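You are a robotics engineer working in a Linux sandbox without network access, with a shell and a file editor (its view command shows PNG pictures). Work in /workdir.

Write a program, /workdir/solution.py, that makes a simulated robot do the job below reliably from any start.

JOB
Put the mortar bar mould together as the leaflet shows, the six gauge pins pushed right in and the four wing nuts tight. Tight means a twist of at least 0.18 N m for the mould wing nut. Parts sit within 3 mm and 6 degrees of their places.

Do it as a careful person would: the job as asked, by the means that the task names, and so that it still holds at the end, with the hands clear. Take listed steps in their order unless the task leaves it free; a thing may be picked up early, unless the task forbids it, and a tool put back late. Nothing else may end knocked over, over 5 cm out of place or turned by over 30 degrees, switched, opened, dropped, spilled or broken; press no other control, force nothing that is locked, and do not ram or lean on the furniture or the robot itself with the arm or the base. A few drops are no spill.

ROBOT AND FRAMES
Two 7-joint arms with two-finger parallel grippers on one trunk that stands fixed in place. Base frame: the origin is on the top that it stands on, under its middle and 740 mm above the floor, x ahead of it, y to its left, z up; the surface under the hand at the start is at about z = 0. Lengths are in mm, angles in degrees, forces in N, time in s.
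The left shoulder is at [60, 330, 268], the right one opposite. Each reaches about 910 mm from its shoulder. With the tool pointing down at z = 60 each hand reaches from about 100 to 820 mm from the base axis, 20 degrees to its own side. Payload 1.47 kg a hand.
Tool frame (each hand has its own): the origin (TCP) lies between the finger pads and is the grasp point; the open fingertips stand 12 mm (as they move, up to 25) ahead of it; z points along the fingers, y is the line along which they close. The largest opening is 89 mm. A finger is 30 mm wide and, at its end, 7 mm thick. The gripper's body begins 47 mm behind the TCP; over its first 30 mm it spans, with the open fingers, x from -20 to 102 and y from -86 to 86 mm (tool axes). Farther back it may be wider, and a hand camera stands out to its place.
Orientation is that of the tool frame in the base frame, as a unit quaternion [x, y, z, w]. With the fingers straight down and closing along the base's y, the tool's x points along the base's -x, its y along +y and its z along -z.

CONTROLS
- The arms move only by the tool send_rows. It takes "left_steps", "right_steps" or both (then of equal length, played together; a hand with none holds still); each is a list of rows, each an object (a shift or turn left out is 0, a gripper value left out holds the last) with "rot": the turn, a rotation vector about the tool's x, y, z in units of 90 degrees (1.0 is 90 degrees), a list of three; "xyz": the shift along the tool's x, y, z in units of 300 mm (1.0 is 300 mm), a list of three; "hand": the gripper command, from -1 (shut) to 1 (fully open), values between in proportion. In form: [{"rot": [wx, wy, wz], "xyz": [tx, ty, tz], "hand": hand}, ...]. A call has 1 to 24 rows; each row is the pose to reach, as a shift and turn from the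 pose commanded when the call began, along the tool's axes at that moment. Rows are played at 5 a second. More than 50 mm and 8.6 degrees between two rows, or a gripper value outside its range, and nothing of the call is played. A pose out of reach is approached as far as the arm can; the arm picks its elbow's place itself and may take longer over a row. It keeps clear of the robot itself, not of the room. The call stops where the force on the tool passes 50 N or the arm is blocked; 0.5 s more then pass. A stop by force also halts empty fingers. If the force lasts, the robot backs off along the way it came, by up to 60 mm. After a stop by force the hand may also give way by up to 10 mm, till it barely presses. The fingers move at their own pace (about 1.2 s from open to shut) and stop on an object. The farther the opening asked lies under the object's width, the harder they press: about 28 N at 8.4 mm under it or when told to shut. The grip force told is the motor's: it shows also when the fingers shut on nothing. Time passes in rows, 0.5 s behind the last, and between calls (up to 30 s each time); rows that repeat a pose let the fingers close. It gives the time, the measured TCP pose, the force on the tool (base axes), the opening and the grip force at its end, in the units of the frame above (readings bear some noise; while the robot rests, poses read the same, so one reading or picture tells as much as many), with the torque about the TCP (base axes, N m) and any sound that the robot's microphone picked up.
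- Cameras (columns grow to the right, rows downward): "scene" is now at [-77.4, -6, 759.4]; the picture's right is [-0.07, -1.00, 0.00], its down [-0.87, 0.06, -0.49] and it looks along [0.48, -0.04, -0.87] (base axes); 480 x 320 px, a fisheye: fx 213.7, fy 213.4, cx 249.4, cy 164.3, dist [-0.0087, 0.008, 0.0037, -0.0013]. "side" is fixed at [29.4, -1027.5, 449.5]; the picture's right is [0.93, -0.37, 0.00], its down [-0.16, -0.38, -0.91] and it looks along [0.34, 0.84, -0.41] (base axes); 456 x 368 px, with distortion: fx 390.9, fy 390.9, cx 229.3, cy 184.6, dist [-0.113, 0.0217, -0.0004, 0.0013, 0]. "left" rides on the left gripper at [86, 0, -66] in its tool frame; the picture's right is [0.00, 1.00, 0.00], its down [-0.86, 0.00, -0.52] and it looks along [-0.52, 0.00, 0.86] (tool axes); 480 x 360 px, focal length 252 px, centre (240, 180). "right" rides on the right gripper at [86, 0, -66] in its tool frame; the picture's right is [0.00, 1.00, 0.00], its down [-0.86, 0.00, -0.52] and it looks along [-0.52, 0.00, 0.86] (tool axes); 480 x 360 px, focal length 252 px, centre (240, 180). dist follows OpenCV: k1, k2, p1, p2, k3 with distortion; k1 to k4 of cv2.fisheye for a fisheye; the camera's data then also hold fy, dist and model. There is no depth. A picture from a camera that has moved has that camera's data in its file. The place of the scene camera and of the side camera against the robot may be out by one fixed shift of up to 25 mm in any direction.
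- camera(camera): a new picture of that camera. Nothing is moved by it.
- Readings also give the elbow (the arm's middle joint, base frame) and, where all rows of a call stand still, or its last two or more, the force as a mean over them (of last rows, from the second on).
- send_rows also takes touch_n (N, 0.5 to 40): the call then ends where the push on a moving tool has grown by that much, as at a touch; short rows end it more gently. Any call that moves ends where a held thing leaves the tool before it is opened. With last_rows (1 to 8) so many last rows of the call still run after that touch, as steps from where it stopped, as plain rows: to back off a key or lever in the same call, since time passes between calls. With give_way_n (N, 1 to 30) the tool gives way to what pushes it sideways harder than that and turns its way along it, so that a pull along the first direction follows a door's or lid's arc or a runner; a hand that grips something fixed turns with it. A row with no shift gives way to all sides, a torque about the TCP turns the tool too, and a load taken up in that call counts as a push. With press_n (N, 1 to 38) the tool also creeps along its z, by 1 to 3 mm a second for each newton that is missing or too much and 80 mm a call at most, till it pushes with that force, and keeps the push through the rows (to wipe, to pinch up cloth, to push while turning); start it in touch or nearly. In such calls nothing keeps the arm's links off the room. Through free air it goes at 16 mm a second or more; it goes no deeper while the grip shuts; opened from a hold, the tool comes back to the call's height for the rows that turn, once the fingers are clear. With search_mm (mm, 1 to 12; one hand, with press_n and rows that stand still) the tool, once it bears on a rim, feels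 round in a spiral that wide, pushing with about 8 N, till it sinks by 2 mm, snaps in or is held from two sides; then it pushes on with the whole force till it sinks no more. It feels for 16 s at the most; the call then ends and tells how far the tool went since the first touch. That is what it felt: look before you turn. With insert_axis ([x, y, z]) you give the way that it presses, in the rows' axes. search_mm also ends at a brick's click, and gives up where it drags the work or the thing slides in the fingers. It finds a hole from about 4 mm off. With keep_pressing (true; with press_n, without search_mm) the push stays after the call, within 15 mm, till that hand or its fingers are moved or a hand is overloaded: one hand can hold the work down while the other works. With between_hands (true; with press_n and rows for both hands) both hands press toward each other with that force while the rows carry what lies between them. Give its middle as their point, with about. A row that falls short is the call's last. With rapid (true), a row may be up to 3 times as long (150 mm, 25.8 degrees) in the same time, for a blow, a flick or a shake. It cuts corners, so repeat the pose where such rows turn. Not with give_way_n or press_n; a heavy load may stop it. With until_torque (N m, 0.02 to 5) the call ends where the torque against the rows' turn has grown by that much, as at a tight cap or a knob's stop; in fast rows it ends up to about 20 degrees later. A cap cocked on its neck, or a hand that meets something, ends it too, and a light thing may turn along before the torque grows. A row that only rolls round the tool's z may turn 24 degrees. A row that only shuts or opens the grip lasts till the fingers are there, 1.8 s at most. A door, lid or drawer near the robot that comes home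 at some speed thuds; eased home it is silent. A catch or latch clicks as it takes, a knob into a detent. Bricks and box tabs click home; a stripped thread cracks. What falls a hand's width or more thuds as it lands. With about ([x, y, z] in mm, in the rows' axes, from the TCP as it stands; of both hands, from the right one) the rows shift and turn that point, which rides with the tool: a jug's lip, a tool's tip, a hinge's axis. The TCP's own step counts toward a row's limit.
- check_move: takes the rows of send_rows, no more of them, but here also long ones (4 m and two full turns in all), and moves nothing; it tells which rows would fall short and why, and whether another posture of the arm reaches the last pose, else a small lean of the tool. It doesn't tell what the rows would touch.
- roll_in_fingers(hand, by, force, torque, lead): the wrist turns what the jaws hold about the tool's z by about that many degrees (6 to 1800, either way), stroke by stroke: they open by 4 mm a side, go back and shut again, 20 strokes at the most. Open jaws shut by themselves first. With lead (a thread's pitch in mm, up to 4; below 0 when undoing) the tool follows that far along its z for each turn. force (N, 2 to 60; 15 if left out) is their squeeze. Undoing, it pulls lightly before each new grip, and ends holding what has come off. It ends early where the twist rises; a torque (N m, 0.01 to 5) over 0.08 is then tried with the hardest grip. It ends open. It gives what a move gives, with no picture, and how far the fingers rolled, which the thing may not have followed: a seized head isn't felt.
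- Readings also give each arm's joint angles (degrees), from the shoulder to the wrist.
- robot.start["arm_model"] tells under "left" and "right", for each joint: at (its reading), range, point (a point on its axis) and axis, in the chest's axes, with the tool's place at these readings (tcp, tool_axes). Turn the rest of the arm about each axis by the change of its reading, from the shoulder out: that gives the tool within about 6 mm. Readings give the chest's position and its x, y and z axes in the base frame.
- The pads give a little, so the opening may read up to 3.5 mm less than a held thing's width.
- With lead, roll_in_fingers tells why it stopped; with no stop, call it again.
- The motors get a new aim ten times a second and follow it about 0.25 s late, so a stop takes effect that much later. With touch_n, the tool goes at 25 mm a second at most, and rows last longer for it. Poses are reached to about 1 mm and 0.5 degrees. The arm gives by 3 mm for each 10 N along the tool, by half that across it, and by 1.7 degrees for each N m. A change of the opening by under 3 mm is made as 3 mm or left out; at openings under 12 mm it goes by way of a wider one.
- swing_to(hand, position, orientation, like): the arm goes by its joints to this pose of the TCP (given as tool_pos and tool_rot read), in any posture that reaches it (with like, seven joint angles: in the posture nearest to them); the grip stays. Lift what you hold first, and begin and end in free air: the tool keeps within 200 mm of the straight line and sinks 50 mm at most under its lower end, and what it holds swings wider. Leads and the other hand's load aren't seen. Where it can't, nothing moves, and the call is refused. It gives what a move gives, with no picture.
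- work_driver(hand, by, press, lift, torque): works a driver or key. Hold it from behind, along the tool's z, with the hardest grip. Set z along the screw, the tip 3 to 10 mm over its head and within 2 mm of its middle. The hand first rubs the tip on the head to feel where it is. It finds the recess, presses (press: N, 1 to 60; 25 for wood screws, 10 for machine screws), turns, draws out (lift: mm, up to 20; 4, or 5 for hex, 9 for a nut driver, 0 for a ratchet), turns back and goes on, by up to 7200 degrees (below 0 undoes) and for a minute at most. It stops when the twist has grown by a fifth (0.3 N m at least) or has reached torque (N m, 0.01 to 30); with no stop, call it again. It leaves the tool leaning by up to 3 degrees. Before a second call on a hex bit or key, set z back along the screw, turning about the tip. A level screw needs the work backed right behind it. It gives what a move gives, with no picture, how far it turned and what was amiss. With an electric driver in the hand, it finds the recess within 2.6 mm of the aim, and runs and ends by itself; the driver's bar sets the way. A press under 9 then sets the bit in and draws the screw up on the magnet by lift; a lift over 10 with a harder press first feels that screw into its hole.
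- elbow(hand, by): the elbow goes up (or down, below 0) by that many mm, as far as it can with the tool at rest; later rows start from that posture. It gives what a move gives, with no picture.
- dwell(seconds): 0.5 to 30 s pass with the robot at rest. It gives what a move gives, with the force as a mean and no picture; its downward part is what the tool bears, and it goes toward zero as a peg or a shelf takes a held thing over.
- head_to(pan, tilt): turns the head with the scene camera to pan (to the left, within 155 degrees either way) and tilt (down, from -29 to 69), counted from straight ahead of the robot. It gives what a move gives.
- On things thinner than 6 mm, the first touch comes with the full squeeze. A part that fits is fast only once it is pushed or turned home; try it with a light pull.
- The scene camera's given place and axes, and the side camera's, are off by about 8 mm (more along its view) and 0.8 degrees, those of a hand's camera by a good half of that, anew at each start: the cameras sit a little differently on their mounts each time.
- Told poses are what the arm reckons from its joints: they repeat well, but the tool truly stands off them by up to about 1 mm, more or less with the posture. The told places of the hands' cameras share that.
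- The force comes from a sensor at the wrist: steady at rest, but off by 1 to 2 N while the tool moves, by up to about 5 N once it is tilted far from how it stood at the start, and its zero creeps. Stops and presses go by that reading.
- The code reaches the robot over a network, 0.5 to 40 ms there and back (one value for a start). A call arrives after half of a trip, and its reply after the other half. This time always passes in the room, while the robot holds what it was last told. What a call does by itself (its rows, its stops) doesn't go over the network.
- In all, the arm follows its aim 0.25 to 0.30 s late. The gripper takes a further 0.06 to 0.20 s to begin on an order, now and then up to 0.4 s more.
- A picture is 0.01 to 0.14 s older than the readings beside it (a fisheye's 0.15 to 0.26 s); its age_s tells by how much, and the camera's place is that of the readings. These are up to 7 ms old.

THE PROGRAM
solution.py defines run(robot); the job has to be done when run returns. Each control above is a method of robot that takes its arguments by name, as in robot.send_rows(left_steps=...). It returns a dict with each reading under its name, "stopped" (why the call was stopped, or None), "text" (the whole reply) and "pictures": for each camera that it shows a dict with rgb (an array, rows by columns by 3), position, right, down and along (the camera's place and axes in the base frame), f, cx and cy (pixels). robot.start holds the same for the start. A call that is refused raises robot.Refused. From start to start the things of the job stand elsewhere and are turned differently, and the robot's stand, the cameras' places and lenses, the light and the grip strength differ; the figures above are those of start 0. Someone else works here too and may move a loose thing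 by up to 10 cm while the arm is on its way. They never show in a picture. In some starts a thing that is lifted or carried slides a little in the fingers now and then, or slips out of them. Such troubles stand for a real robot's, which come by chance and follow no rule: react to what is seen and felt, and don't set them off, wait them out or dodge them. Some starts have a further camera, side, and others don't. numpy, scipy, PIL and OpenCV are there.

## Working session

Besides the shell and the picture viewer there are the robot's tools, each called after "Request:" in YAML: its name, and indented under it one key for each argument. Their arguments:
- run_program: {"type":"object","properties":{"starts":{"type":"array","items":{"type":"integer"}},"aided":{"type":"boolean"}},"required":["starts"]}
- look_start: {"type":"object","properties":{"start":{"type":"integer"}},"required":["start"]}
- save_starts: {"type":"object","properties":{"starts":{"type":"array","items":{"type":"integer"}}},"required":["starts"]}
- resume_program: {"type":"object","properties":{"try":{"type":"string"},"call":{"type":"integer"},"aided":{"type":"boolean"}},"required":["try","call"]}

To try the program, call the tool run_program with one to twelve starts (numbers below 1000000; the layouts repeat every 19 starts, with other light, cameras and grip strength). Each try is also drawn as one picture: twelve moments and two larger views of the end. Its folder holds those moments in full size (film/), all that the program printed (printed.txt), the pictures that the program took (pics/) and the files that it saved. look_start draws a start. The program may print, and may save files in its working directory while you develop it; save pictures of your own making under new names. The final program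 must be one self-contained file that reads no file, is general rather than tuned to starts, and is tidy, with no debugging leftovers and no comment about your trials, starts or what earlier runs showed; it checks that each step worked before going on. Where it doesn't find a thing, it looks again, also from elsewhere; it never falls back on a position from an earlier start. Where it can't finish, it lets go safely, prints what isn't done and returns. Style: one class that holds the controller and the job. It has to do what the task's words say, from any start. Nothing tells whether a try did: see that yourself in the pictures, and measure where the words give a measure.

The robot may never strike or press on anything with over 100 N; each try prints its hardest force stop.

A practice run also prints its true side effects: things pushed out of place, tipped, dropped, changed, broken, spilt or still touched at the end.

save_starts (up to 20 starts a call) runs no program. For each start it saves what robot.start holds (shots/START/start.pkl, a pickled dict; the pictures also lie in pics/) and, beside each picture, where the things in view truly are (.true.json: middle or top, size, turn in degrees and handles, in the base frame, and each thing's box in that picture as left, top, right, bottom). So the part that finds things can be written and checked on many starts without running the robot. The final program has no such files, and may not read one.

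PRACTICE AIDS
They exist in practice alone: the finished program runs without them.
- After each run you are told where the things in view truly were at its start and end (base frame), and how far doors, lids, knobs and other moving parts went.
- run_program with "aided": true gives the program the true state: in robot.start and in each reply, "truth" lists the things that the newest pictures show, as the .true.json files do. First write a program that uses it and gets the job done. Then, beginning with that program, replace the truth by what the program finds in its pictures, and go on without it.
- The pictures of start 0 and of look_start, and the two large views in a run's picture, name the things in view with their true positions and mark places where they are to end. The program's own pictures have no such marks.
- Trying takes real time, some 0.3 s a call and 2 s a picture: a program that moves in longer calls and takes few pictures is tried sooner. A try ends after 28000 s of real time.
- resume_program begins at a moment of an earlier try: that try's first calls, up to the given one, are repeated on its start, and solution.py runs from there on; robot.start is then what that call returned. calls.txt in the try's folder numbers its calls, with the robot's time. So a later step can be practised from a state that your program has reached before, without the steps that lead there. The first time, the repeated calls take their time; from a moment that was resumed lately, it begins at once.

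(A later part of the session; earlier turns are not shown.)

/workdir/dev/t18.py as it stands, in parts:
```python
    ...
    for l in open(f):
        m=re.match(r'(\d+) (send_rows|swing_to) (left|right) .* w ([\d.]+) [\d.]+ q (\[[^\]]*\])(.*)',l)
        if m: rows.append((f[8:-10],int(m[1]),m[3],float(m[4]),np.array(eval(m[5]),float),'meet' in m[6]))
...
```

```bash
cd /workdir/dev && cat w2.py; n=$(grep -n "did not go onto" ../runs/030_start16/trace.txt | cut -d: -f1); sed -n "$((n-48)),$((n))p" ../runs/030_start16/trace.txt | sed -E "s/ q \[[^]]*\]//; s/send_rows //" | cut -c1-150 | head -32; python3 w2.py 030_start9:171 030_start9:172 030_start9:173 030_start9:177
```

```text
"python3 w2.py run:n ... : load overlay, cropped: before (cyan) and after (red)"
from dbg import *
ims=[]
for a in sys.argv[1:]:
    run,n=a.split(':'); j,v,d=restore(f'/workdir/runs/{run}/v{int(n):03d}.pkl'); C=inv(v.camera); g=j.load.grip
    play=np.array(PLAY['wall']); k=j.fit_load(v,g,play*(0.02,1,0.02,1,0.02,1))
    r=j.sight_load(v,'pick_up' in d['where'][-1:]); print(a,'kept',round(k.score,2),k.count,'best',round(r.score,2),r.count,j.err(j.load.kind,v.tool@j.load.grip))
    fingers=[box_solid(box,C@v.tool) for box in finger_boxes(v.width)]
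    I={}; draw([(v,CLOSE_SHAPES[j.load.kind],C@v.tool@g,fingers,True)],4,(0,255,255),I)
    if j.load.grip is not g: draw([(v,CLOSE_SHAPES[j.load.kind],C@v.tool@j.load.grip,fingers,True)],4,(255,0,0),I)
    ims.append(I[id(v)][170*4:360*4,195*4:290*4])
sheet(ims,'/workdir/pics/s.png',min(len(ims),4),1)
   # PICK right lying nut [280.  80.   6.] 0 50 True 2.3
525 swing_to left 0 {} t 918.7 [484.4, 155.8, 409.7] F [0.2, 0.3, 0.3] T [-0.03, 0.01, 0.0] w 50.0 0.0  
526 swing_to left 0 {} t 920.5 [406.6, 330.6, 665.4] F [0.4, 0.5, 0.8] T [-0.04, 0.08, -0.02] w 50.0 0.1  
527 right 1 {} t 921.9 [407.2, -329.6, 665.2] F [0.4, -0.6, 0.7] T [0.07, 0.06, 0.04] w 70.3 0.0  
528 swing_to right 0 {} t 924.4 [505.0, -60.8, 429.7] F [0.4, -0.6, 0.7] T [0.07, 0.06, 0.03] w 70.3 0.1  
529 swing_to right 0 {} t 926.1 [281.2, 83.6, 123.8] F [0.3, -0.9, 0.4] T [0.11, 0.05, 0.0] w 70.3 0.1  
530 camera right v120 ['pick_up', 'grasp', 'locate']
531 right 1 {} t 927.8 [281.6, 84.0, 124.0] F [0.3, -0.5, 0.7] T [0.05, 0.04, 0.01] w 50.4 0.0  
532 right 5 {} t 930.1 [285.0, 84.5, 64.2] F [0.2, -0.7, 1.0] T [0.09, 0.04, 0.01] w 50.4 0.1  
533 camera right v121 ['pick_up', 'pick_up', 'grasp']
534 right 1 {} t 931.3 [284.9, 82.9, 54.8] F [0.4, -1.0, 0.2] T [0.12, 0.07, 0.01] w 50.4 0.1  
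535 right 7 {'touch_n': 6} t 933.3 [285.1, 82.7, 23.5] F [0.5, -0.9, 0.6] T [0.12, 0.07, 0.01] w 50.4 0.1  
536 right 1 {} t 934.6 [285.2, 83.2, 25.1] F [0.1, 0.3, 3.4] T [0.09, 0.12, -0.01] w 35.3 28.0  
537 right 7 {} t 936.6 [284.5, 82.7, 123.7] F [0.6, -0.7, 0.5] T [0.1, 0.09, 0.01] w 35.3 27.6  
538 camera right v122 ['fit_next', 'pick_up', 'pick_up']
   # load nut 0.75 155  [-0.6  0.  -0.   0.2 -0.2 -1.8] err[ 0.3 -0.8 -0.1] yaw2.3 tilt90
539 swing_to right 0 {} t 938.6 [285.6, 121.1, 187.2] F [0.5, -0.5, 0.3] T [0.06, 0.07, 0.01] w 35.3 27.6  
540 swing_to right 0 {} t 941.6 [375.5, -101.8, 133.1] F [0.6, -0.4, 0.2] T [0.03, 0.08, -0.04] w 35.3 27.5  
541 swing_to right 0 {} t 943.8 [364.3, -262.1, 195.0] F [0.7, -0.5, -0.1] T [-0.02, 0.08, -0.05] w 35.3 28.0  
542 swing_to right 0 {} t 944.8 [374.1, -263.8, 173.1] F [0.8, 0.0, 0.1] T [-0.08, 0.02, 0.03] w 35.3 28.4  
543 camera right v123 ['advance', 'fit_next', 'deliver']
   # load nut 0.78 156  [-0.   0.   0.  -0.   0.2  0.6] err[-0.9 -0.7 -0.8] yaw-13.8 tilt2
   # mould 0.83 209 [-4.17  0.65 -0.03 -0.17  0.    0.    0.    0.    0.02  0.01] err[  2.2  -4.1 -33.2] yaw0.2 tilt0
544 right 8 {} t 947.2 [375.8, -266.7, 86.0] F [1.0, -0.5, 1.0] T [-0.15, -0.06, -0.01] w 35.3 27.8  
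545 right 3 {} t 948.4 [375.6, -266.7, 82.0] F [0.7, -0.6, 0.7] T [-0.13, -0.02, -0.05] w 35.3 28.0  
546 right 24 {'touch_n': 8} t 953.8 [376.0, -265.8, 79.5] F [1.6, 0.7, 6.4] T [0.0, 0.09, -0.04] w 35.3 27.5  
547 right 24 {'touch_n': 6} t 955.8 [375.9, -266.2, 79.4] F [0.5, -0.7, 1.4] T [-0.11, 0.0, -0.02] w 35.3 27.9 stopped in row 7 (right hand): the forc
548 right 24 {} t 961.1 [375.8, -266.4, 83.0] F [1.1, -0.5, 0.4] T [-0.1, 0.01, -0.01] w 35.3 28.2  
549 right 1 {} t 961.9 [375.2, -267.9, 85.4] F [1.2, -0.1, 0.2] T [-0.08, 0.04, 0.05] w 35.3 27.6  
550 right 3 {} t 963.1 [375.1, -267.8, 82.4] F [0.8, -0.5, 0.8] T [-0.13, -0.04, -0.02] w 35.3 28.0  
551 right 24 {'touch_n': 8} t 968.4 [375.4, -267.4, 79.5] F [2.5, 0.4, 6.6] T [0.03, 0.1, -0.08] w 35.3 28.2  
552 right 24 {'touch_n': 6} t 970.5 [375.2, -267.6, 79.4] F [0.3, -0.5, 1.1] T [-0.08, 0.04, -0.04] w 35.3 27.8 stopped in row 8 (right hand): the for
030_start9:171 kept 0.48 152 best 0.63 158 err[-238.8   -8.5   99.2] yaw-72.5 tilt90
030_start9:172 kept 0.56 157 best 0.59 165 err[-102.3   64.6  162.5] yaw75.9 tilt90
030_start9:173 kept 0.67 156 best 0.76 157 err[-136.9 -113.5   36.7] yaw-10.2 tilt0
030_start9:177 kept 0.4 150 best 0.59 163 err[-101.1   64.1  162.3] yaw76.1 tilt90
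```

View /workdir/pics/s.png

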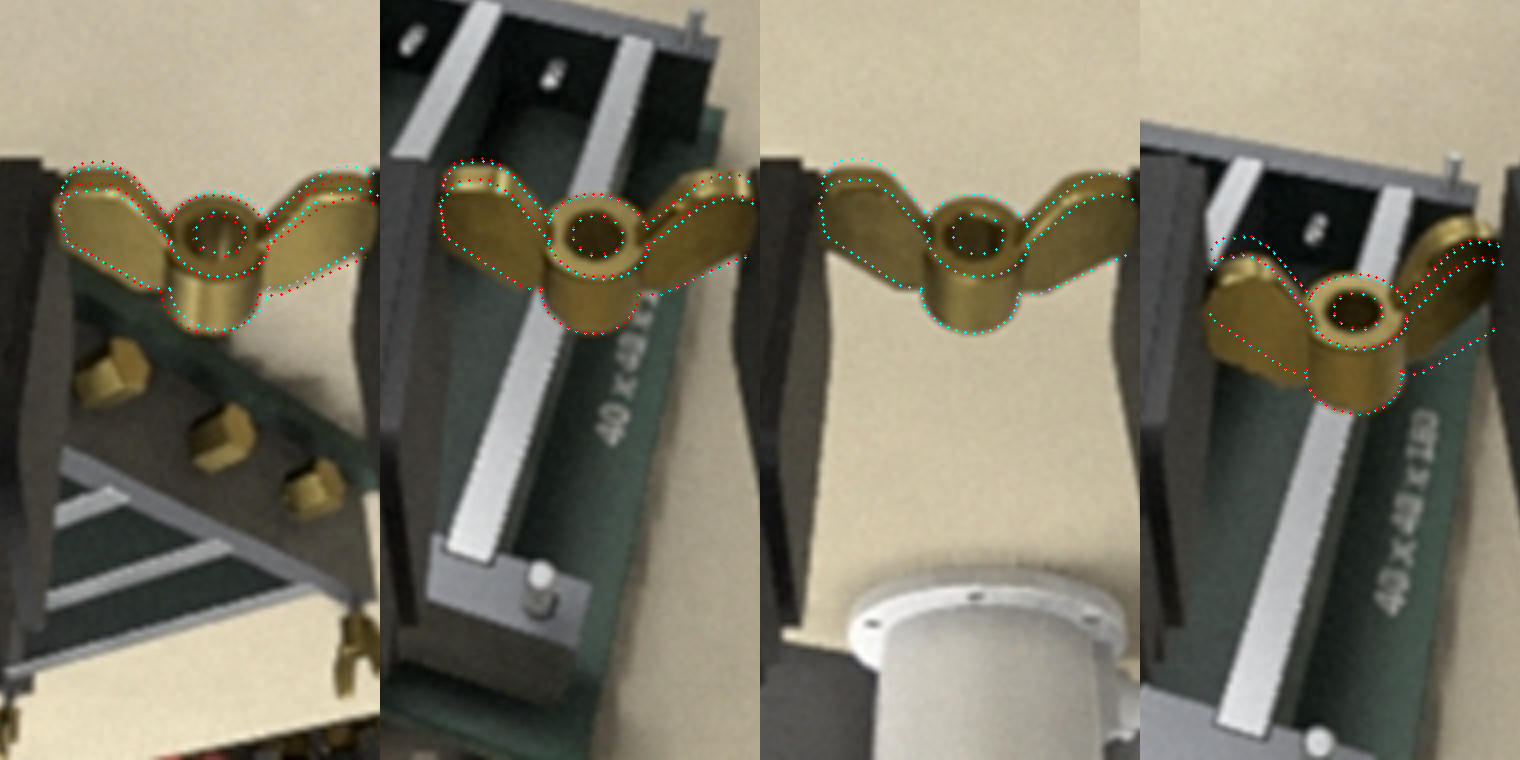

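```bash
cd /workdir/dev; wc -l *.py mk.sh | tail -60; cat mk.sh; cat a_geom.py b_shape.py
```

```text
   196 e_parts.py
     2 ed.py
   334 f_find.py
    89 g_holds.py
   463 h_main.py
   117 i_plan.py
   129 i_see.py
    98 i_work.py
   209 i_xfit.py
   135 i_yjob.py
    56 lib0.py
    63 lib1.py
    13 m1.py
    35 m10.py
    13 m2.py
    43 m3.py
    29 m4.py
    12 m5.py
     5 m6.py
    19 m7.py
    22 m8.py
    14 m9.py
     7 r1.py
     8 r2.py
    19 r3.py
    25 r4.py
    24 r5.py
     9 r6.py
    17 r7.py
    15 r8.py
    29 r9.py
     2 rf.py
    17 sheet.py
    14 t1.py
    14 t10.py
    10 t11.py
    15 t12.py
    13 t13.py
    25 t14.py
    17 t15.py
    14 t16.py
    10 t17.py
    17 t18.py
    14 t19.py
    16 t2.py
    10 t3.py
    43 t4.py
    14 t4lib.py
    19 t5.py
     9 t6.py
     6 t7.py
    12 t8.py
    12 t9.py
    19 v.py
    12 w.py
    12 w2.py
    11 x.py
    73 z_dev.py
     3 mk.sh
  3229 total
#!/bin/bash
cd /workdir/dev; cat a_geom.py b_shape.py c_fit.py d_arm.py e_parts.py f_find.py g_*.py h_main.py i_*.py z_dev.py $1 > ../solution.py 2>/dev/null
python3 -c "import ast;ast.parse(open('/workdir/solution.py').read())"
"""Assemble the mortar bar mould: end plates, walls, gauge pins and wing nuts, in the leaflet's order."""
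import itertools
from types import SimpleNamespace as Bag

import cv2
import numpy as np
from scipy import ndimage
from scipy.spatial.transform import Rotation

# ---------------------------------------------------------------- frames (4 x 4, mm and degrees)

UP = np.array([0.0, 0.0, 1.0])


def unit(v):
    v = np.asarray(v, float)
    return v / np.maximum(np.linalg.norm(v, axis=-1, keepdims=True), 1e-9)


def wrap(angle, period=360.0):
    return (angle + period / 2) % period - period / 2


def frame(origin=(0, 0, 0), axes=None):
    t = np.eye(4)
    t[:3, 3] = origin
    if axes is not None:
        t[:3, :3] = axes
    return t


def shift(x=0.0, y=0.0, z=0.0):
    return frame((x, y, z))


def turn(x=0.0, y=0.0, z=0.0):
    """The frame turned by a rotation vector."""
    return frame(axes=cv2.Rodrigues(np.radians([float(x), float(y), float(z)]))[0])


def nudge(v):
    """A small shift and turn, given as six numbers."""
    return shift(*v[:3]) @ turn(*v[3:])


def flat(x, y, yaw, z=0.0):
    return shift(x, y, z) @ turn(z=yaw)


def inv(t):
    return frame(-t[:3, :3].T @ t[:3, 3], t[:3, :3].T)


def carry(t, points):
    return np.asarray(points, float) @ t[:3, :3].T + t[:3, 3]


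def rotvec(t):
    return Rotation.from_matrix(t[:3, :3]).as_rotvec(degrees=True)


def heading(t):
    return float(np.degrees(np.arctan2(t[1, 0], t[0, 0])))


def gap(a, b):
    return float(np.linalg.norm(a[:3, 3] - b[:3, 3]))


def swing_angle(a, b):
    return float(np.linalg.norm(rotvec(inv(a) @ b)))


def blend(a, b, share):
    t = a @ turn(*(share * rotvec(inv(a) @ b)))
    t[:3, 3] = a[:3, 3] + share * (b[:3, 3] - a[:3, 3])
    return t


DOWN = turn(x=180)

# ---------------------------------------------------------------- shapes: edges to look for, solids that hide them

def shape(lines=(), solids=(), rods=(), step=3.0, least=1):
    """lines: straight edges; solids: convex bodies as planes; rods: (end, end, radius) with an outline."""
    points, tangents, owner = [np.zeros((0, 3))], [np.zeros((0, 3))], [np.zeros(0, int)]
    for i, (a, b) in enumerate(lines):
        a, b = np.array(a, float), np.array(b, float)
        length = np.linalg.norm(b - a)
        n = int(round(max(1, length / step, min(least, length))))
        points.append(a + np.outer((np.arange(n) + 0.5) / n, b - a))
        tangents.append(np.tile(unit(b - a), (n, 1)))
        owner.append(np.full(n, i))
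    return Bag(points=np.vstack(points), tangents=np.vstack(tangents), owner=np.concatenate(owner),
               solids=list(solids), rods=list(rods), step=step)


def loop(corners):
    return list(zip(corners, np.roll(corners, -1, axis=0)))


def ngon(radius, n, phase=0.0):
    a = np.radians(phase) + 2 * np.pi * np.arange(n) / n
    return radius * np.column_stack([np.cos(a), np.sin(a)])


def rect(x0, x1, y0, y1):
    return np.array([(x0, y0), (x1, y0), (x1, y1), (x0, y1)], float)


def lift(outline, z, t=np.eye(4)):
    return carry(t, np.column_stack([outline, np.full(len(outline), z)]))


def prism_lines(outline, z0, z1, t=np.eye(4)):
    low, high = lift(outline, z0, t), lift(outline, z1, t)
    return loop(low) + loop(high) + list(zip(low, high))


def prism_solid(outline, z0, z1, t=np.eye(4)):
    """The planes (inside: n.p + d < 0) of a convex, anticlockwise outline drawn out along z."""
    side = np.roll(outline, -1, axis=0) - outline
    normals = unit(np.column_stack([side[:, 1], -side[:, 0], np.zeros(len(side))]))
    planes = np.column_stack([normals, -np.sum(normals[:, :2] * outline, axis=1)])
    return np.vstack([planes, (0, 0, 1, -z1), (0, 0, -1, z0)]) @ inv(t)


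def placed_solids(body, t):
    back = inv(t)
    return [planes @ back for planes in body.solids]


def hidden(points, eye, solids, margin=-0.25):
    """Which points have one of the solids (grown by margin) between them and the eye."""
    result = np.zeros(len(points), bool)
    for planes in solids:
        start = points @ planes[:, :3].T + planes[:, 3] - margin
        rate = (eye - points) @ planes[:, :3].T
        cut = -start / np.where(np.abs(rate) < 1e-9, 1e-9, rate)
        enter = np.where(rate < 0, cut, 0.0).max(axis=1)
        leave = np.where(rate >= 0, cut, 1.0).min(axis=1)
        result |= np.maximum(enter, 0.0) < np.minimum(leave, 1.0)
    return result


def outline_samples(body, eye):
    """The body's edge points and directions, with the outlines of its rods as seen from eye."""
    points, tangents, owner = [body.points], [body.tangents], [body.owner]
    for i, (a, b, radius) in enumerate(body.rods):
        a, b = np.array(a, float), np.array(b, float)
        n = max(2, int(round(np.linalg.norm(b - a) / body.step)))
        axis = a + np.outer((np.arange(n) + 0.5) / n, b - a)
        side = unit(np.cross(b - a, eye - a)) * radius
        for k, sign in enumerate((1, -1)):
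            points.append(axis + sign * side)
            tangents.append(np.tile(unit(b - a), (n, 1)))
            owner.append(np.full(n, 10000 + 2 * i + k))
    return np.vstack(points), np.vstack(tangents), np.concatenate(owner)
```

```bash
cd /workdir/dev; cat c_fit.py d_arm.py e_parts.py
```

```text
# ---------------------------------------------------------------- pictures and fitting shapes to them

def project(view, points, camera=None):
    local = carry(inv(view.camera if camera is None else camera), points)
    depth = np.maximum(local[..., 2:], 1e-3)
    if view.dist is None:
        return local[..., :2] / depth * view.f + view.centre
    radius = np.maximum(np.linalg.norm(local[..., :2], axis=-1, keepdims=True), 1e-9)
    angle = np.arctan2(radius, local[..., 2:])
    bent = angle * (1 + sum(k * angle ** (2 * i + 2) for i, k in enumerate(view.dist)))
    return local[..., :2] / radius * bent * view.f + view.centre


def on_plane(view, pixels, z):
    """Where the rays of a hand camera's pixels meet a level plane."""
    pixels = np.asarray(pixels, float)
    rays = np.concatenate([(pixels - view.centre) / view.f, np.ones(pixels.shape[:-1] + (1,))], axis=-1)
    rays = rays @ view.camera[:3, :3].T
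    return view.camera[:3, 3] + rays * (z - view.camera[2, 3]) / np.minimum(rays[..., 2:], -1e-3)


def sample(image, pixels, border=cv2.BORDER_REPLICATE):
    """Bilinear values of an image at an array of pixel places."""
    places = np.clip(pixels, -999, 9999).astype(np.float32).reshape(-1, 2)
    count = len(places)
    places = np.vstack([places, np.zeros((-count % 256 or 256 * (count == 0), 2), np.float32)])
    values = cv2.remap(image, places.reshape(-1, 256, 2), None, cv2.INTER_LINEAR, borderMode=border)
    return values.reshape((-1,) + image.shape[2:])[:count].reshape(pixels.shape[:-1] + image.shape[2:])


def seen_edges(view, body, local, blockers=(), own=False):
    """The edge samples of a body at local (in the camera's frame) that nothing hides."""
    eye = inv(local)[:3, 3]
    points, tangents, owner = outline_samples(body, eye)
    keep = ~hidden(points, eye, body.solids) & (carry(local, points)[:, 2] > 15)
    keep &= ~hidden(carry(local, points), np.zeros(3), blockers, margin=0.6)
    pixels = project(view, carry(local, points), np.eye(4))
    along = project(view, carry(local, points + tangents), np.eye(4)) - pixels
    keep &= np.all((pixels > 2) & (pixels < np.array(view.image.shape[1::-1]) - 3), axis=1)
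    keep &= np.linalg.norm(along, axis=1) > 0.25 * view.f[0] / np.maximum(carry(local, points)[:, 2], 1)
    if not own:
        keep &= sample(view.free, pixels) > 0.99
    along = unit(along[keep])
    return Bag(points=points[keep], pixels=pixels[keep], along=along, tangents=tangents[keep],
               across=along[:, ::-1] * (1, -1))


def find_edges(view, edges, reach):
    """For each edge sample: how far across it the picture's edge lies (px), and that edge's contrast."""
    offsets = np.arange(-reach - 1, reach + 1.01, 0.5)
    places = edges.pixels[:, None] + offsets[None, :, None] * edges.across[:, None]
    profile = sum(sample(view.image, places + k * edges.along[:, None]) for k in (-1, 0, 1)) / 3
    slope = np.linalg.norm(profile[:, 2:] - profile[:, :-2], axis=2) / np.sqrt(3)
    offsets = offsets[1:-1]
    left, middle, right = slope[:, :-2], slope[:, 1:-1], slope[:, 2:]
    merit = np.where((middle >= left) & (middle > right), np.sqrt(middle), 0.0)
    merit *= np.exp(-0.5 * (offsets[1:-1] / (0.7 * reach)) ** 2)
    best = merit.argmax(axis=1)
    rows = np.arange(len(best))
    a, b, c = left[rows, best], middle[rows, best], right[rows, best]
    found = offsets[1:-1][best] + 0.25 * np.clip((a - c) / np.minimum(a - 2 * b + c, -1e-6), -1, 1)
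    return found, np.where(merit[rows, best] > 0, b, 0.0)


def fit(layout, spread, reaches=(6, 4, 3, 2, 1.5)):
    """Find the numbers x (near 0, within about spread) that lay shapes onto the edges in pictures.

    layout(x) lists (view, shape, its frame as seen from the camera, solids in the way, is it the hand itself).
    """
    spread = np.asarray(spread, float)
    x = np.zeros(len(spread))
    for reach in reaches:
        items = layout(x)
        moved = [layout(x + 0.02 * step) for step in np.eye(len(x))]
        jacobian, miss, weight = [], [], []
        for i, (view, body, local, blockers, own) in enumerate(items):
            edges = seen_edges(view, body, local, blockers, own)
            found, contrast = find_edges(view, edges, reach)
            columns = [project(view, carry(m[i][2], edges.points), np.eye(4)) - edges.pixels for m in moved]
            jacobian.append(np.sum(np.array(columns) * edges.across, axis=2).T / 0.02)
            miss.append(found)
            weight.append(np.clip((contrast - 1.5) / 6, 0, 1))
        jacobian, miss, weight = np.vstack(jacobian), np.concatenate(miss), np.concatenate(weight)
        step = np.zeros(len(x))
        for scale in (1.0, 0.6, 0.4, 0.3):
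            w = weight / (1 + ((miss - jacobian @ step) / (scale * reach)) ** 2) ** 2
            normal = jacobian.T @ (jacobian * w[:, None]) + np.diag(1 / spread ** 2)
            step = np.linalg.solve(normal, jacobian.T @ (w * miss) - x / spread ** 2)
        x = x + step
    support = float(np.sum(weight * (np.abs(miss - jacobian @ step) < 0.9)))
    return Bag(x=x, count=len(miss), evidence=support - 0.4 * len(miss), score=support / max(len(miss), 10))

# ---------------------------------------------------------------- the arm: kinematics and bulk

def arm_from(model, chest):
    axes, points = carry(frame(axes=chest[:3, :3]), model['axis']), carry(chest, model['point'])
    cross = np.array([np.cross(np.eye(3), a) for a in unit(axes)])
    tool = chest @ frame(model['tcp'], Rotation.from_matrix(np.array(model['tool_axes']).T).as_matrix())
    arm = Bag(at=np.array(model['at'], float), limits=np.array(model['range'], float), axes=unit(axes),
              points=points, cross=cross, tool=tool, roll=np.sign(axes[6] @ tool[:3, 2]))
    # Spheres (link, middle, radius), laid out on the arm as it stands with all joints at 0.
    zero = link_frames(arm, np.zeros((1, 7)))[0]
    at_zero = np.array([carry(zero[i], points[i]) for i in range(7)])
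    shoulder, elbow, wrist = at_zero[1], at_zero[3], at_zero[5]
    out = np.array([0.0, np.sign(shoulder[1]), 0.0])
    spheres = [(0, shoulder, 52), (1, shoulder - 68 * out, 50), (1, shoulder - 65 * out + 100 * UP, 50),
               (1, shoulder + 140 * UP, 50), (2, shoulder + 220 * UP, 50), (2, elbow, 52),
               (3, elbow + 62 * out, 50), (3, elbow + 62 * out + (-77, 0, 75), 50),
               (3, wrist - 215 * UP, 50), (4, wrist - 140 * UP, 46), (4, wrist - 70 * UP + 45 * out, 42),
               (4, wrist + 48 * out, 42), (5, wrist, 42)]
    arm.link = np.array([s[0] for s in spheres])
    arm.middles = np.array([carry(inv(zero[s[0]]), s[1]) for s in spheres])
    arm.radii = np.array([s[2] for s in spheres], float)
    return arm


def link_frames(arm, joints):
    """How each link has moved from the model's posture, for many postures at once."""
    angle = np.radians(joints - arm.at)[..., None, None]
    spin = np.eye(3) + np.sin(angle) * arm.cross + (1 - np.cos(angle)) * (arm.cross @ arm.cross)
    links = np.zeros(joints.shape + (4, 4))
    links[..., :3, :3] = spin
    links[..., :3, 3] = arm.points - (spin @ arm.points[..., None])[..., 0]
    links[..., 3, 3] = 1
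    for i in range(1, 7):
        links[:, i] = links[:, i - 1] @ links[:, i]
    return links


def tool_frames(arm, joints):
    return link_frames(arm, joints)[:, 6] @ arm.tool


def link_spheres(arm, joints):
    links = link_frames(arm, joints)[:, arm.link]
    return (links[..., :3, :3] @ arm.middles[..., None])[..., 0] + links[..., :3, 3]



def solve(arm, goals, joints, rounds):
    """Newton steps toward the tool frames, with the third joint held; also tells which postures got there."""
    joints = np.array(joints, float)
    for _ in range(rounds):
        links = link_frames(arm, joints)
        tools = links[:, 6] @ arm.tool
        axes = (links[..., :3, :3] @ arm.axes[..., None])[..., 0]
        points = (links[..., :3, :3] @ arm.points[..., None])[..., 0] + links[..., :3, 3]
        jacobian = np.concatenate([np.cross(axes, tools[:, None, :3, 3] - points), 250 * axes], axis=2)
        jacobian[:, 2] = 0
        twist = np.cross(tools[:, :3, :3], goals[:, :3, :3], axis=1).sum(axis=2) / 2
        miss = np.concatenate([goals[:, :3, 3] - tools[:, :3, 3], 250 * twist], axis=1)
        step = np.linalg.solve(jacobian @ np.swapaxes(jacobian, 1, 2) + 30 * np.eye(7), jacobian @ miss[..., None])
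        joints += np.degrees(step[..., 0]) / np.maximum(np.abs(step).max(axis=1) / 0.45, 1)
    return joints, (np.linalg.norm(miss, axis=1) < 0.5) & (np.sum(tools[:, :3, :3] * goals[:, :3, :3], (1, 2)) > 2.9)


def postures(arm, goals):
    """For each tool frame, postures with the elbow swung out by different amounts, and which of them are real."""
    way = goals[:, :3, 3] - 247 * goals[:, :3, 2] - arm.points[0]
    azimuth = np.arctan2(way[:, 1], way[:, 0])
    lean = np.arctan2(goals[:, 0, 2] * np.cos(azimuth) + goals[:, 1, 2] * np.sin(azimuth), -goals[:, 2, 2])
    out, up = np.hypot(way[:, 0], way[:, 1]) - 76 * np.cos(lean), way[:, 2] - 76 * np.sin(lean)
    bend = np.arccos(np.clip((out ** 2 + up ** 2 - 298 ** 2 - 351 ** 2) / (2 * 298 * 351), -0.99, 0.97))
    joints = np.zeros((len(goals), 7))
    joints[:, 0] = np.degrees(azimuth) * arm.axes[0, 2]
    joints[:, 1] = np.degrees(np.arctan2(out, up) - np.arctan2(351 * np.sin(bend), 298 + 351 * np.cos(bend))) - 10
    joints[:, 3] = np.degrees(bend) + 23
    joints[:, 5] = 180 - np.degrees(lean) - joints[:, 1] - joints[:, 3]
    rest = np.swapaxes(tool_frames(arm, joints)[:, :3, :3], 1, 2) @ goals[:, :3, :3]
    joints[:, 6] = np.degrees(np.arctan2(rest[:, 1, 0] - rest[:, 0, 1], rest[:, 0, 0] + rest[:, 1, 1])) * arm.roll
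    found = [solve(arm, goals, joints, 9)]
    for sign in (1, -1):
        joints = found[0][0].copy()
        for swivel in (22, 45, 70):
            joints[:, 2] = sign * swivel
            found.append(solve(arm, goals, joints, 6))
            joints = found[-1][0].copy()
    return wrap(np.stack([f[0] for f in found], axis=1)), np.stack([f[1] for f in found], axis=1)


def strain(arm, joints):
    """How awkward postures are: near a joint's end, a straight elbow or wrist, or swung far out."""
    room = np.minimum(joints - arm.limits[:, 0], arm.limits[:, 1] - joints)
    room[..., 3] = np.minimum(room[..., 3], joints[..., 3] - 30)
    room[..., 5] = np.minimum(room[..., 5], np.abs(joints[..., 5]) - 6)
    cost = (np.maximum(30 - room, 0) ** 2).sum(axis=-1) / 200 + (joints[..., 2] / 60) ** 2
    return np.where(room.min(axis=-1) > 5, cost, np.inf)


def grown(solids, margin):
    return [planes - (0, 0, 0, margin) for planes in solids]


def clearance(middles, radii, solids):
    """For each row of spheres, the least distance to any of the convex solids."""
    starts = np.cumsum([0] + [len(planes) for planes in solids[:-1]])
    planes = np.vstack(solids).astype(np.float32)
    heights = middles.astype(np.float32) @ planes[:, :3].T + planes[:, 3]
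    return (np.maximum.reduceat(heights, starts, axis=-1).min(axis=-1) - radii).min(axis=-1)


def sphere_gap(middles, radii, others, other_radii):
    squares = (middles ** 2).sum(axis=-1)[..., None] + (others ** 2).sum(axis=-1)[..., None, :]
    apart = np.sqrt(np.maximum(squares - 2 * middles @ np.swapaxes(others, -1, -2), 0))
    return (apart - radii[:, None] - other_radii).min(axis=(-1, -2))


def carry_all(frames, points):
    return np.asarray(points, float) @ np.swapaxes(frames[..., :3, :3], -1, -2) + frames[..., None, :3, 3]
# ---------------------------------------------------------------- the parts
# base: origin under its middle, end plates run along y.  bars: origin under the middle, x along them,
# a plate's grooves face +y.  pin: origin on its axis at the head's shoulder, x to the tip.
# nut: origin under the hub, z along the thread, x along the wings.

BASE_TOP, BAR_HEIGHT, STUD_TOP = 12.0, 40.0, 65.0
MOULD_TOP = BASE_TOP + BAR_HEIGHT
STUDS = [(x, y) for x in (-86.0, 86.0) for y in (-91.0, 91.0)]
GROOVES = (-75.0, -25.0, 25.0, 75.0)
PIN_HOLES = (-50.0, 0.0, 50.0)
HALF = {'plate': (100.0, 6.0), 'wall': (82.5, 5.0)}
COUNT = {'plate': 2, 'wall': 4, 'pin': 6, 'nut': 4}
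PIN_LYING = shift(z=7)
NUT_LYING = shift(y=10.5, z=6) @ turn(x=90)
NUT_ROLLS = (0, -7, 7, -14, 14)
PLACES = {
    'plate': [flat(-86, 0, -90, BASE_TOP), flat(86, 0, 90, BASE_TOP)],
    'wall': [flat(0, y, 0, BASE_TOP) for y in GROOVES],
    'pin': [flat(x, y, 180 * (x > 0), BASE_TOP + 20) for x in (-92, 92) for y in PIN_HOLES],
    'nut': [flat(x, y, 0, MOULD_TOP) for x, y in STUDS],
}


def block(x0, x1, y0, y1, z0, z1):
    return prism_solid(rect(x0, x1, y0, y1), z0, z1)


def base_shape():
    slab = rect(-101.7, 101.7, -107.7, 107.7)
    rods = [((x, y, BASE_TOP + 3), (x, y, STUD_TOP - 2), 2.9) for x, y in STUDS]
    body = shape(prism_lines(slab, 0.4, BASE_TOP - 0.4), [prism_solid(slab, 0.4, BASE_TOP - 0.4)], rods, step=4.0)
    body.solids += [prism_solid(ngon(2.9, 6) + stud, BASE_TOP, STUD_TOP) for stud in STUDS]
    return body


def plate_shape(step=2.5, least=1):
    cuts = [x + side * 5.4 for x in GROOVES for side in (-1, 1)]
    outline = [(-99.9, -5.95), (99.9, -5.95), (99.9, 5.95)]
    for x in GROOVES[::-1]:
        outline += [(x + 5.4, 5.95), (x + 5.4, 3), (x - 5.4, 3), (x - 5.4, 5.95)]
    lines = prism_lines(np.array(outline + [(-99.9, 5.95)]), 0.1, 39.9)
    ends = [-99.9] + cuts + [99.9]
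    solids = [block(-99.9, 99.9, -5.95, 3, 0.1, 39.9)]
    solids += [block(a, b, -5.95, 5.95, 0.1, 39.9) for a, b in zip(ends[::2], ends[1::2])]
    for x in (-91, 91):
        lines += loop(lift(ngon(3.5, 14) + (x, 0), 39.9))
    for x, y in itertools.product(PIN_HOLES, (-5.95, 5.95)):
        lines += loop(lift(ngon(3.1, 14), 0, shift(x, y, 20) @ turn(x=90)))
    return shape(lines, solids, step=step, least=least)


def wall_shape(step=2.0, least=1):
    outline = rect(-82.4, 82.4, -4.9, 4.9)
    return shape(prism_lines(outline, 0.1, 39.9), [prism_solid(outline, 0.1, 39.9)], step=step, least=least)


def pin_shape():
    along = turn(y=90)
    head, shaft = ngon(8.0, 6, 30), ngon(3.0, 8)
    body = shape(prism_lines(0.98 * head, -15.8, -0.4, along) + loop(lift(ngon(1.8, 8), 23.8, along)),
                 [prism_solid(0.98 * head, -15.8, -0.4, along), prism_solid(ngon(2.9, 8), 0, 22, along)],
                 [((1, 0, 0), (21, 0, 0), 2.95)], step=1.2)
    body.brass = [np.vstack([lift(head, z, along) for z in (-16, 0)])]
    body.steel = [np.vstack([lift(shaft, z, along) for z in (0, 23)])]
    return body


def nut_shape():
    wing = np.array([(5.3, 2), (8, 2), (17.4, 11), (18, 17), (16.4, 20.2), (13, 21), (10.4, 19), (5.3, 11)])
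    hub = ngon(6.0, 18)
    sides = [turn(x=90), turn(z=180) @ turn(x=90)]
    lines = loop(lift(hub, 0)) + loop(lift(hub, 11)) + loop(lift(ngon(3.0, 12), 11))
    for side, z in itertools.product(sides, (-1.5, 1.5)):
        lines += loop(lift(wing, z, side))[:-1]
    body = shape(lines, [prism_solid(hub, 0, 11)] + [prism_solid(wing, -1.5, 1.5, side) for side in sides],
                 [((0, 0, 0.5), (0, 0, 10.5), 6.0)], step=1.2)
    body.brass = [np.vstack([lift(hub, z) for z in (0, 11)])]
    body.brass += [np.vstack([lift(wing, z, side) for z in (-1.5, 1.5)]) for side in sides]
    body.steel = []
    return body


SHAPES = {'base': base_shape(), 'plate': plate_shape(), 'wall': wall_shape(), 'pin': pin_shape(), 'nut': nut_shape()}
CLOSE_SHAPES = dict(SHAPES, plate=plate_shape(4.0, 8), wall=wall_shape(4.0, 14))
BOXES = {'plate': (-100, 100, -6, 6, 0, 40), 'wall': (-82.5, 82.5, -5, 5, 0, 40),
         'pin': (-16, 24, -8, 8, -7, 7), 'nut': (-18, 18, -6, 6, 0, 21)}


def middle(kind, pose):
    return carry(pose, np.reshape(BOXES[kind], (3, 2)).mean(axis=1))


def is_lying(kind, pose):
    return kind == 'nut' and abs(pose[2, 2]) < 0.5


def box_solid(box, pose):
    return block(*box) @ inv(pose)


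def joined(bodies):
    """One shape made of (shape, frame) pairs."""
    return Bag(points=np.vstack([carry(t, b.points) for b, t in bodies]), step=4.0,
               tangents=np.vstack([b.tangents @ t[:3, :3].T for b, t in bodies]),
               owner=np.concatenate([b.owner for b, _ in bodies]),
               solids=[planes for b, t in bodies for planes in placed_solids(b, t)],
               rods=[(carry(t, p), carry(t, q), r) for b, t in bodies for p, q, r in b.rods])


# The workplace, in the frame of the leaflet's foot: the leaflet leans in front of the bench's back wall.
LEAFLET_FACE = turn(y=-60)
LEAFLET_SIDE = np.array([(-3.0, 0), (200, 0), (200, 268), (150, 268)])
LEAFLET_SHEET = shape(loop(lift(rect(0, 300, -210, 210), 0, LEAFLET_FACE)), step=4.0)
BENCH = rect(-600, 190, -630, 630)
BENCH_TOP = np.array([[0.0, 0, 1, 0]])
WALLS = [np.array([[-1.0, 0, 0, 222], [0, 0, 1, -475]]), np.array([[-1.0, 0, 0, 292]]), np.array([[0.0, 1, 0, 780]])]


# ---------------------------------------------------------------- the gripper, and the robot's fixed parts

CAMERA_MOUNT = shift(86.1, 0, -65.5) @ turn(y=-31.12) @ turn(z=90)
SHOULDERS = {'left': np.array([60.0, 330.0]), 'right': np.array([60.0, -330.0])}
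PEDESTALS = {hand: [prism_solid(ngon(52, 8) + xy, 0, 215), prism_solid(ngon(68, 8) + xy, 0, 12),
                    block(xy[0] - 100, xy[0], xy[1] - 25, xy[1] + 25, 0, 50)] for hand, xy in SHOULDERS.items()}
POLE = [prism_solid(ngon(54, 8), 0, 82), block(-95, 82, -26, 26, 78, 116),
        prism_solid(ngon(27, 8), 0, 760, shift(-5, 0, 100) @ turn(y=-15))]
STAND = [np.vstack([lift(ngon(radius, 12) + xy, z) for z in (0, top)])
         for xy in SHOULDERS.values() for radius, top in ((72, 14), (56, 215))]
STAND += [np.vstack([lift(rect(-42, 60, y - 28, y + 28), z) for z in (0, 52)]) for y in (330, -330)]
STAND += [np.vstack([lift(ngon(56, 12), z) for z in (0, 82)]),
          np.vstack([lift(rect(-95, 84, -28, 28), z) for z in (76, 118)]),
          np.vstack([lift(ngon(30, 12), z, shift(-5, 0, 100) @ turn(y=-15)) for z in (0, 560)])]


def fingertip(width):
    """How far the fingertips stand ahead of the TCP at an opening."""
    return 24.8 - 55 + np.sqrt(55 ** 2 - ((width - 18) / 2) ** 2)


def finger_shape(width):
    """The stretches of the fingers' outline that the hand camera sees clearly."""
    tip, lines = fingertip(width), []
    for s in (1, -1):
        inner, outer = s * width / 2, s * (width / 2 + 6.9)
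        lines += [((-11, inner, tip - 0.6), (11, inner, tip - 0.6)),
                  ((-15.1, inner, tip - 36), (-15.1, inner, tip - 6)),
                  ((15.1, outer, tip - 19), (15.1, outer, tip - 4)),
                  ((15.1, inner + s * 3.2, tip - 1.5), (15.1, inner + s * 6.2, tip - 1.5))]
    return shape(lines, step=1.0)


def finger_boxes(width):
    """Boxes (x0, x1, y0, y1, z0, z1) round the pads, their ribs and their hinges."""
    tip, y = fingertip(width), width / 2
    boxes = [(-15.2, 15.2, y, y + 7, tip - 41, tip), (-11, 11, y + 5, y + 14, tip - 48, tip - 19),
             (-17, 19, y + 1, y + 22, tip - 70, tip - 41), (-17, 19, y + 8, y + 45, tip - 90, tip - 56)]
    return boxes + [(x0, x1, -y1, -y0, z0, z1) for x0, x1, y0, y1, z0, z1 in boxes]


def box_corners(box):
    return np.array(list(itertools.product(box[0:2], box[2:4], box[4:6])), float)


def hand_spheres(width):
    """Rows of (x, y, z, radius) in the tool's frame that fill the gripper and the wrist."""
    tip, y = fingertip(width), width / 2
    half = [(x, y + 3.5, tip - z, 3.5) for x in (-12.2, -4, 4, 12.2) for z in (3, 12, 22, 33)]
    half += [(0, y + 7, tip - 26, 7), (-6, y + 10, tip - 50, 12), (6, y + 10, tip - 50, 12),
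             (0, y + 26, tip - 68, 17), (0, 30, -70, 23), (0, 16, -110, 37)]
    spheres = half + [(x, -v, z, r) for x, v, z, r in half]
    spheres += [(0, 0, -68, 23), (86, 0, -68, 19), (60, 0, -90, 12), (-40, 0, -84, 20), (-40, 0, -106, 20)]
    return np.array(spheres + [(0, 0, z, 42) for z in (-155, -200, -245)], float)


def load_spheres(kind, grip):
    """The same for a part that is held at grip (its frame in the tool's frame)."""
    if kind in HALF:
        length, radius = HALF[kind]
        rows = [(x, 0, z, radius) for x in np.linspace(radius - length, length - radius, 9) for z in (radius, 34)]
    elif kind == 'pin':
        rows = [(-8, 0, 0, 7), (8, 0, 0, 3), (21, 0, 0, 3)]
    else:
        rows = [(0, 0, 6, 6), (-14, 0, 16, 4), (14, 0, 16, 4)]
    rows = np.array(rows, float)
    return np.column_stack([carry(grip, rows[:, :3]), rows[:, 3]])



def overlap(a, b):
    """Whether two sightings are of the same spot, so that only one of them can be right."""
    for one, other in ((a, b), (b, a)):
        inside = carry(inv(one.pose), middle(other.kind, other.pose))
        box = np.reshape(BOXES[one.kind], (3, 2))
        if np.all((inside > box[:, 0] - 14) & (inside < box[:, 1] + 14)):
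            return True
    return False
```

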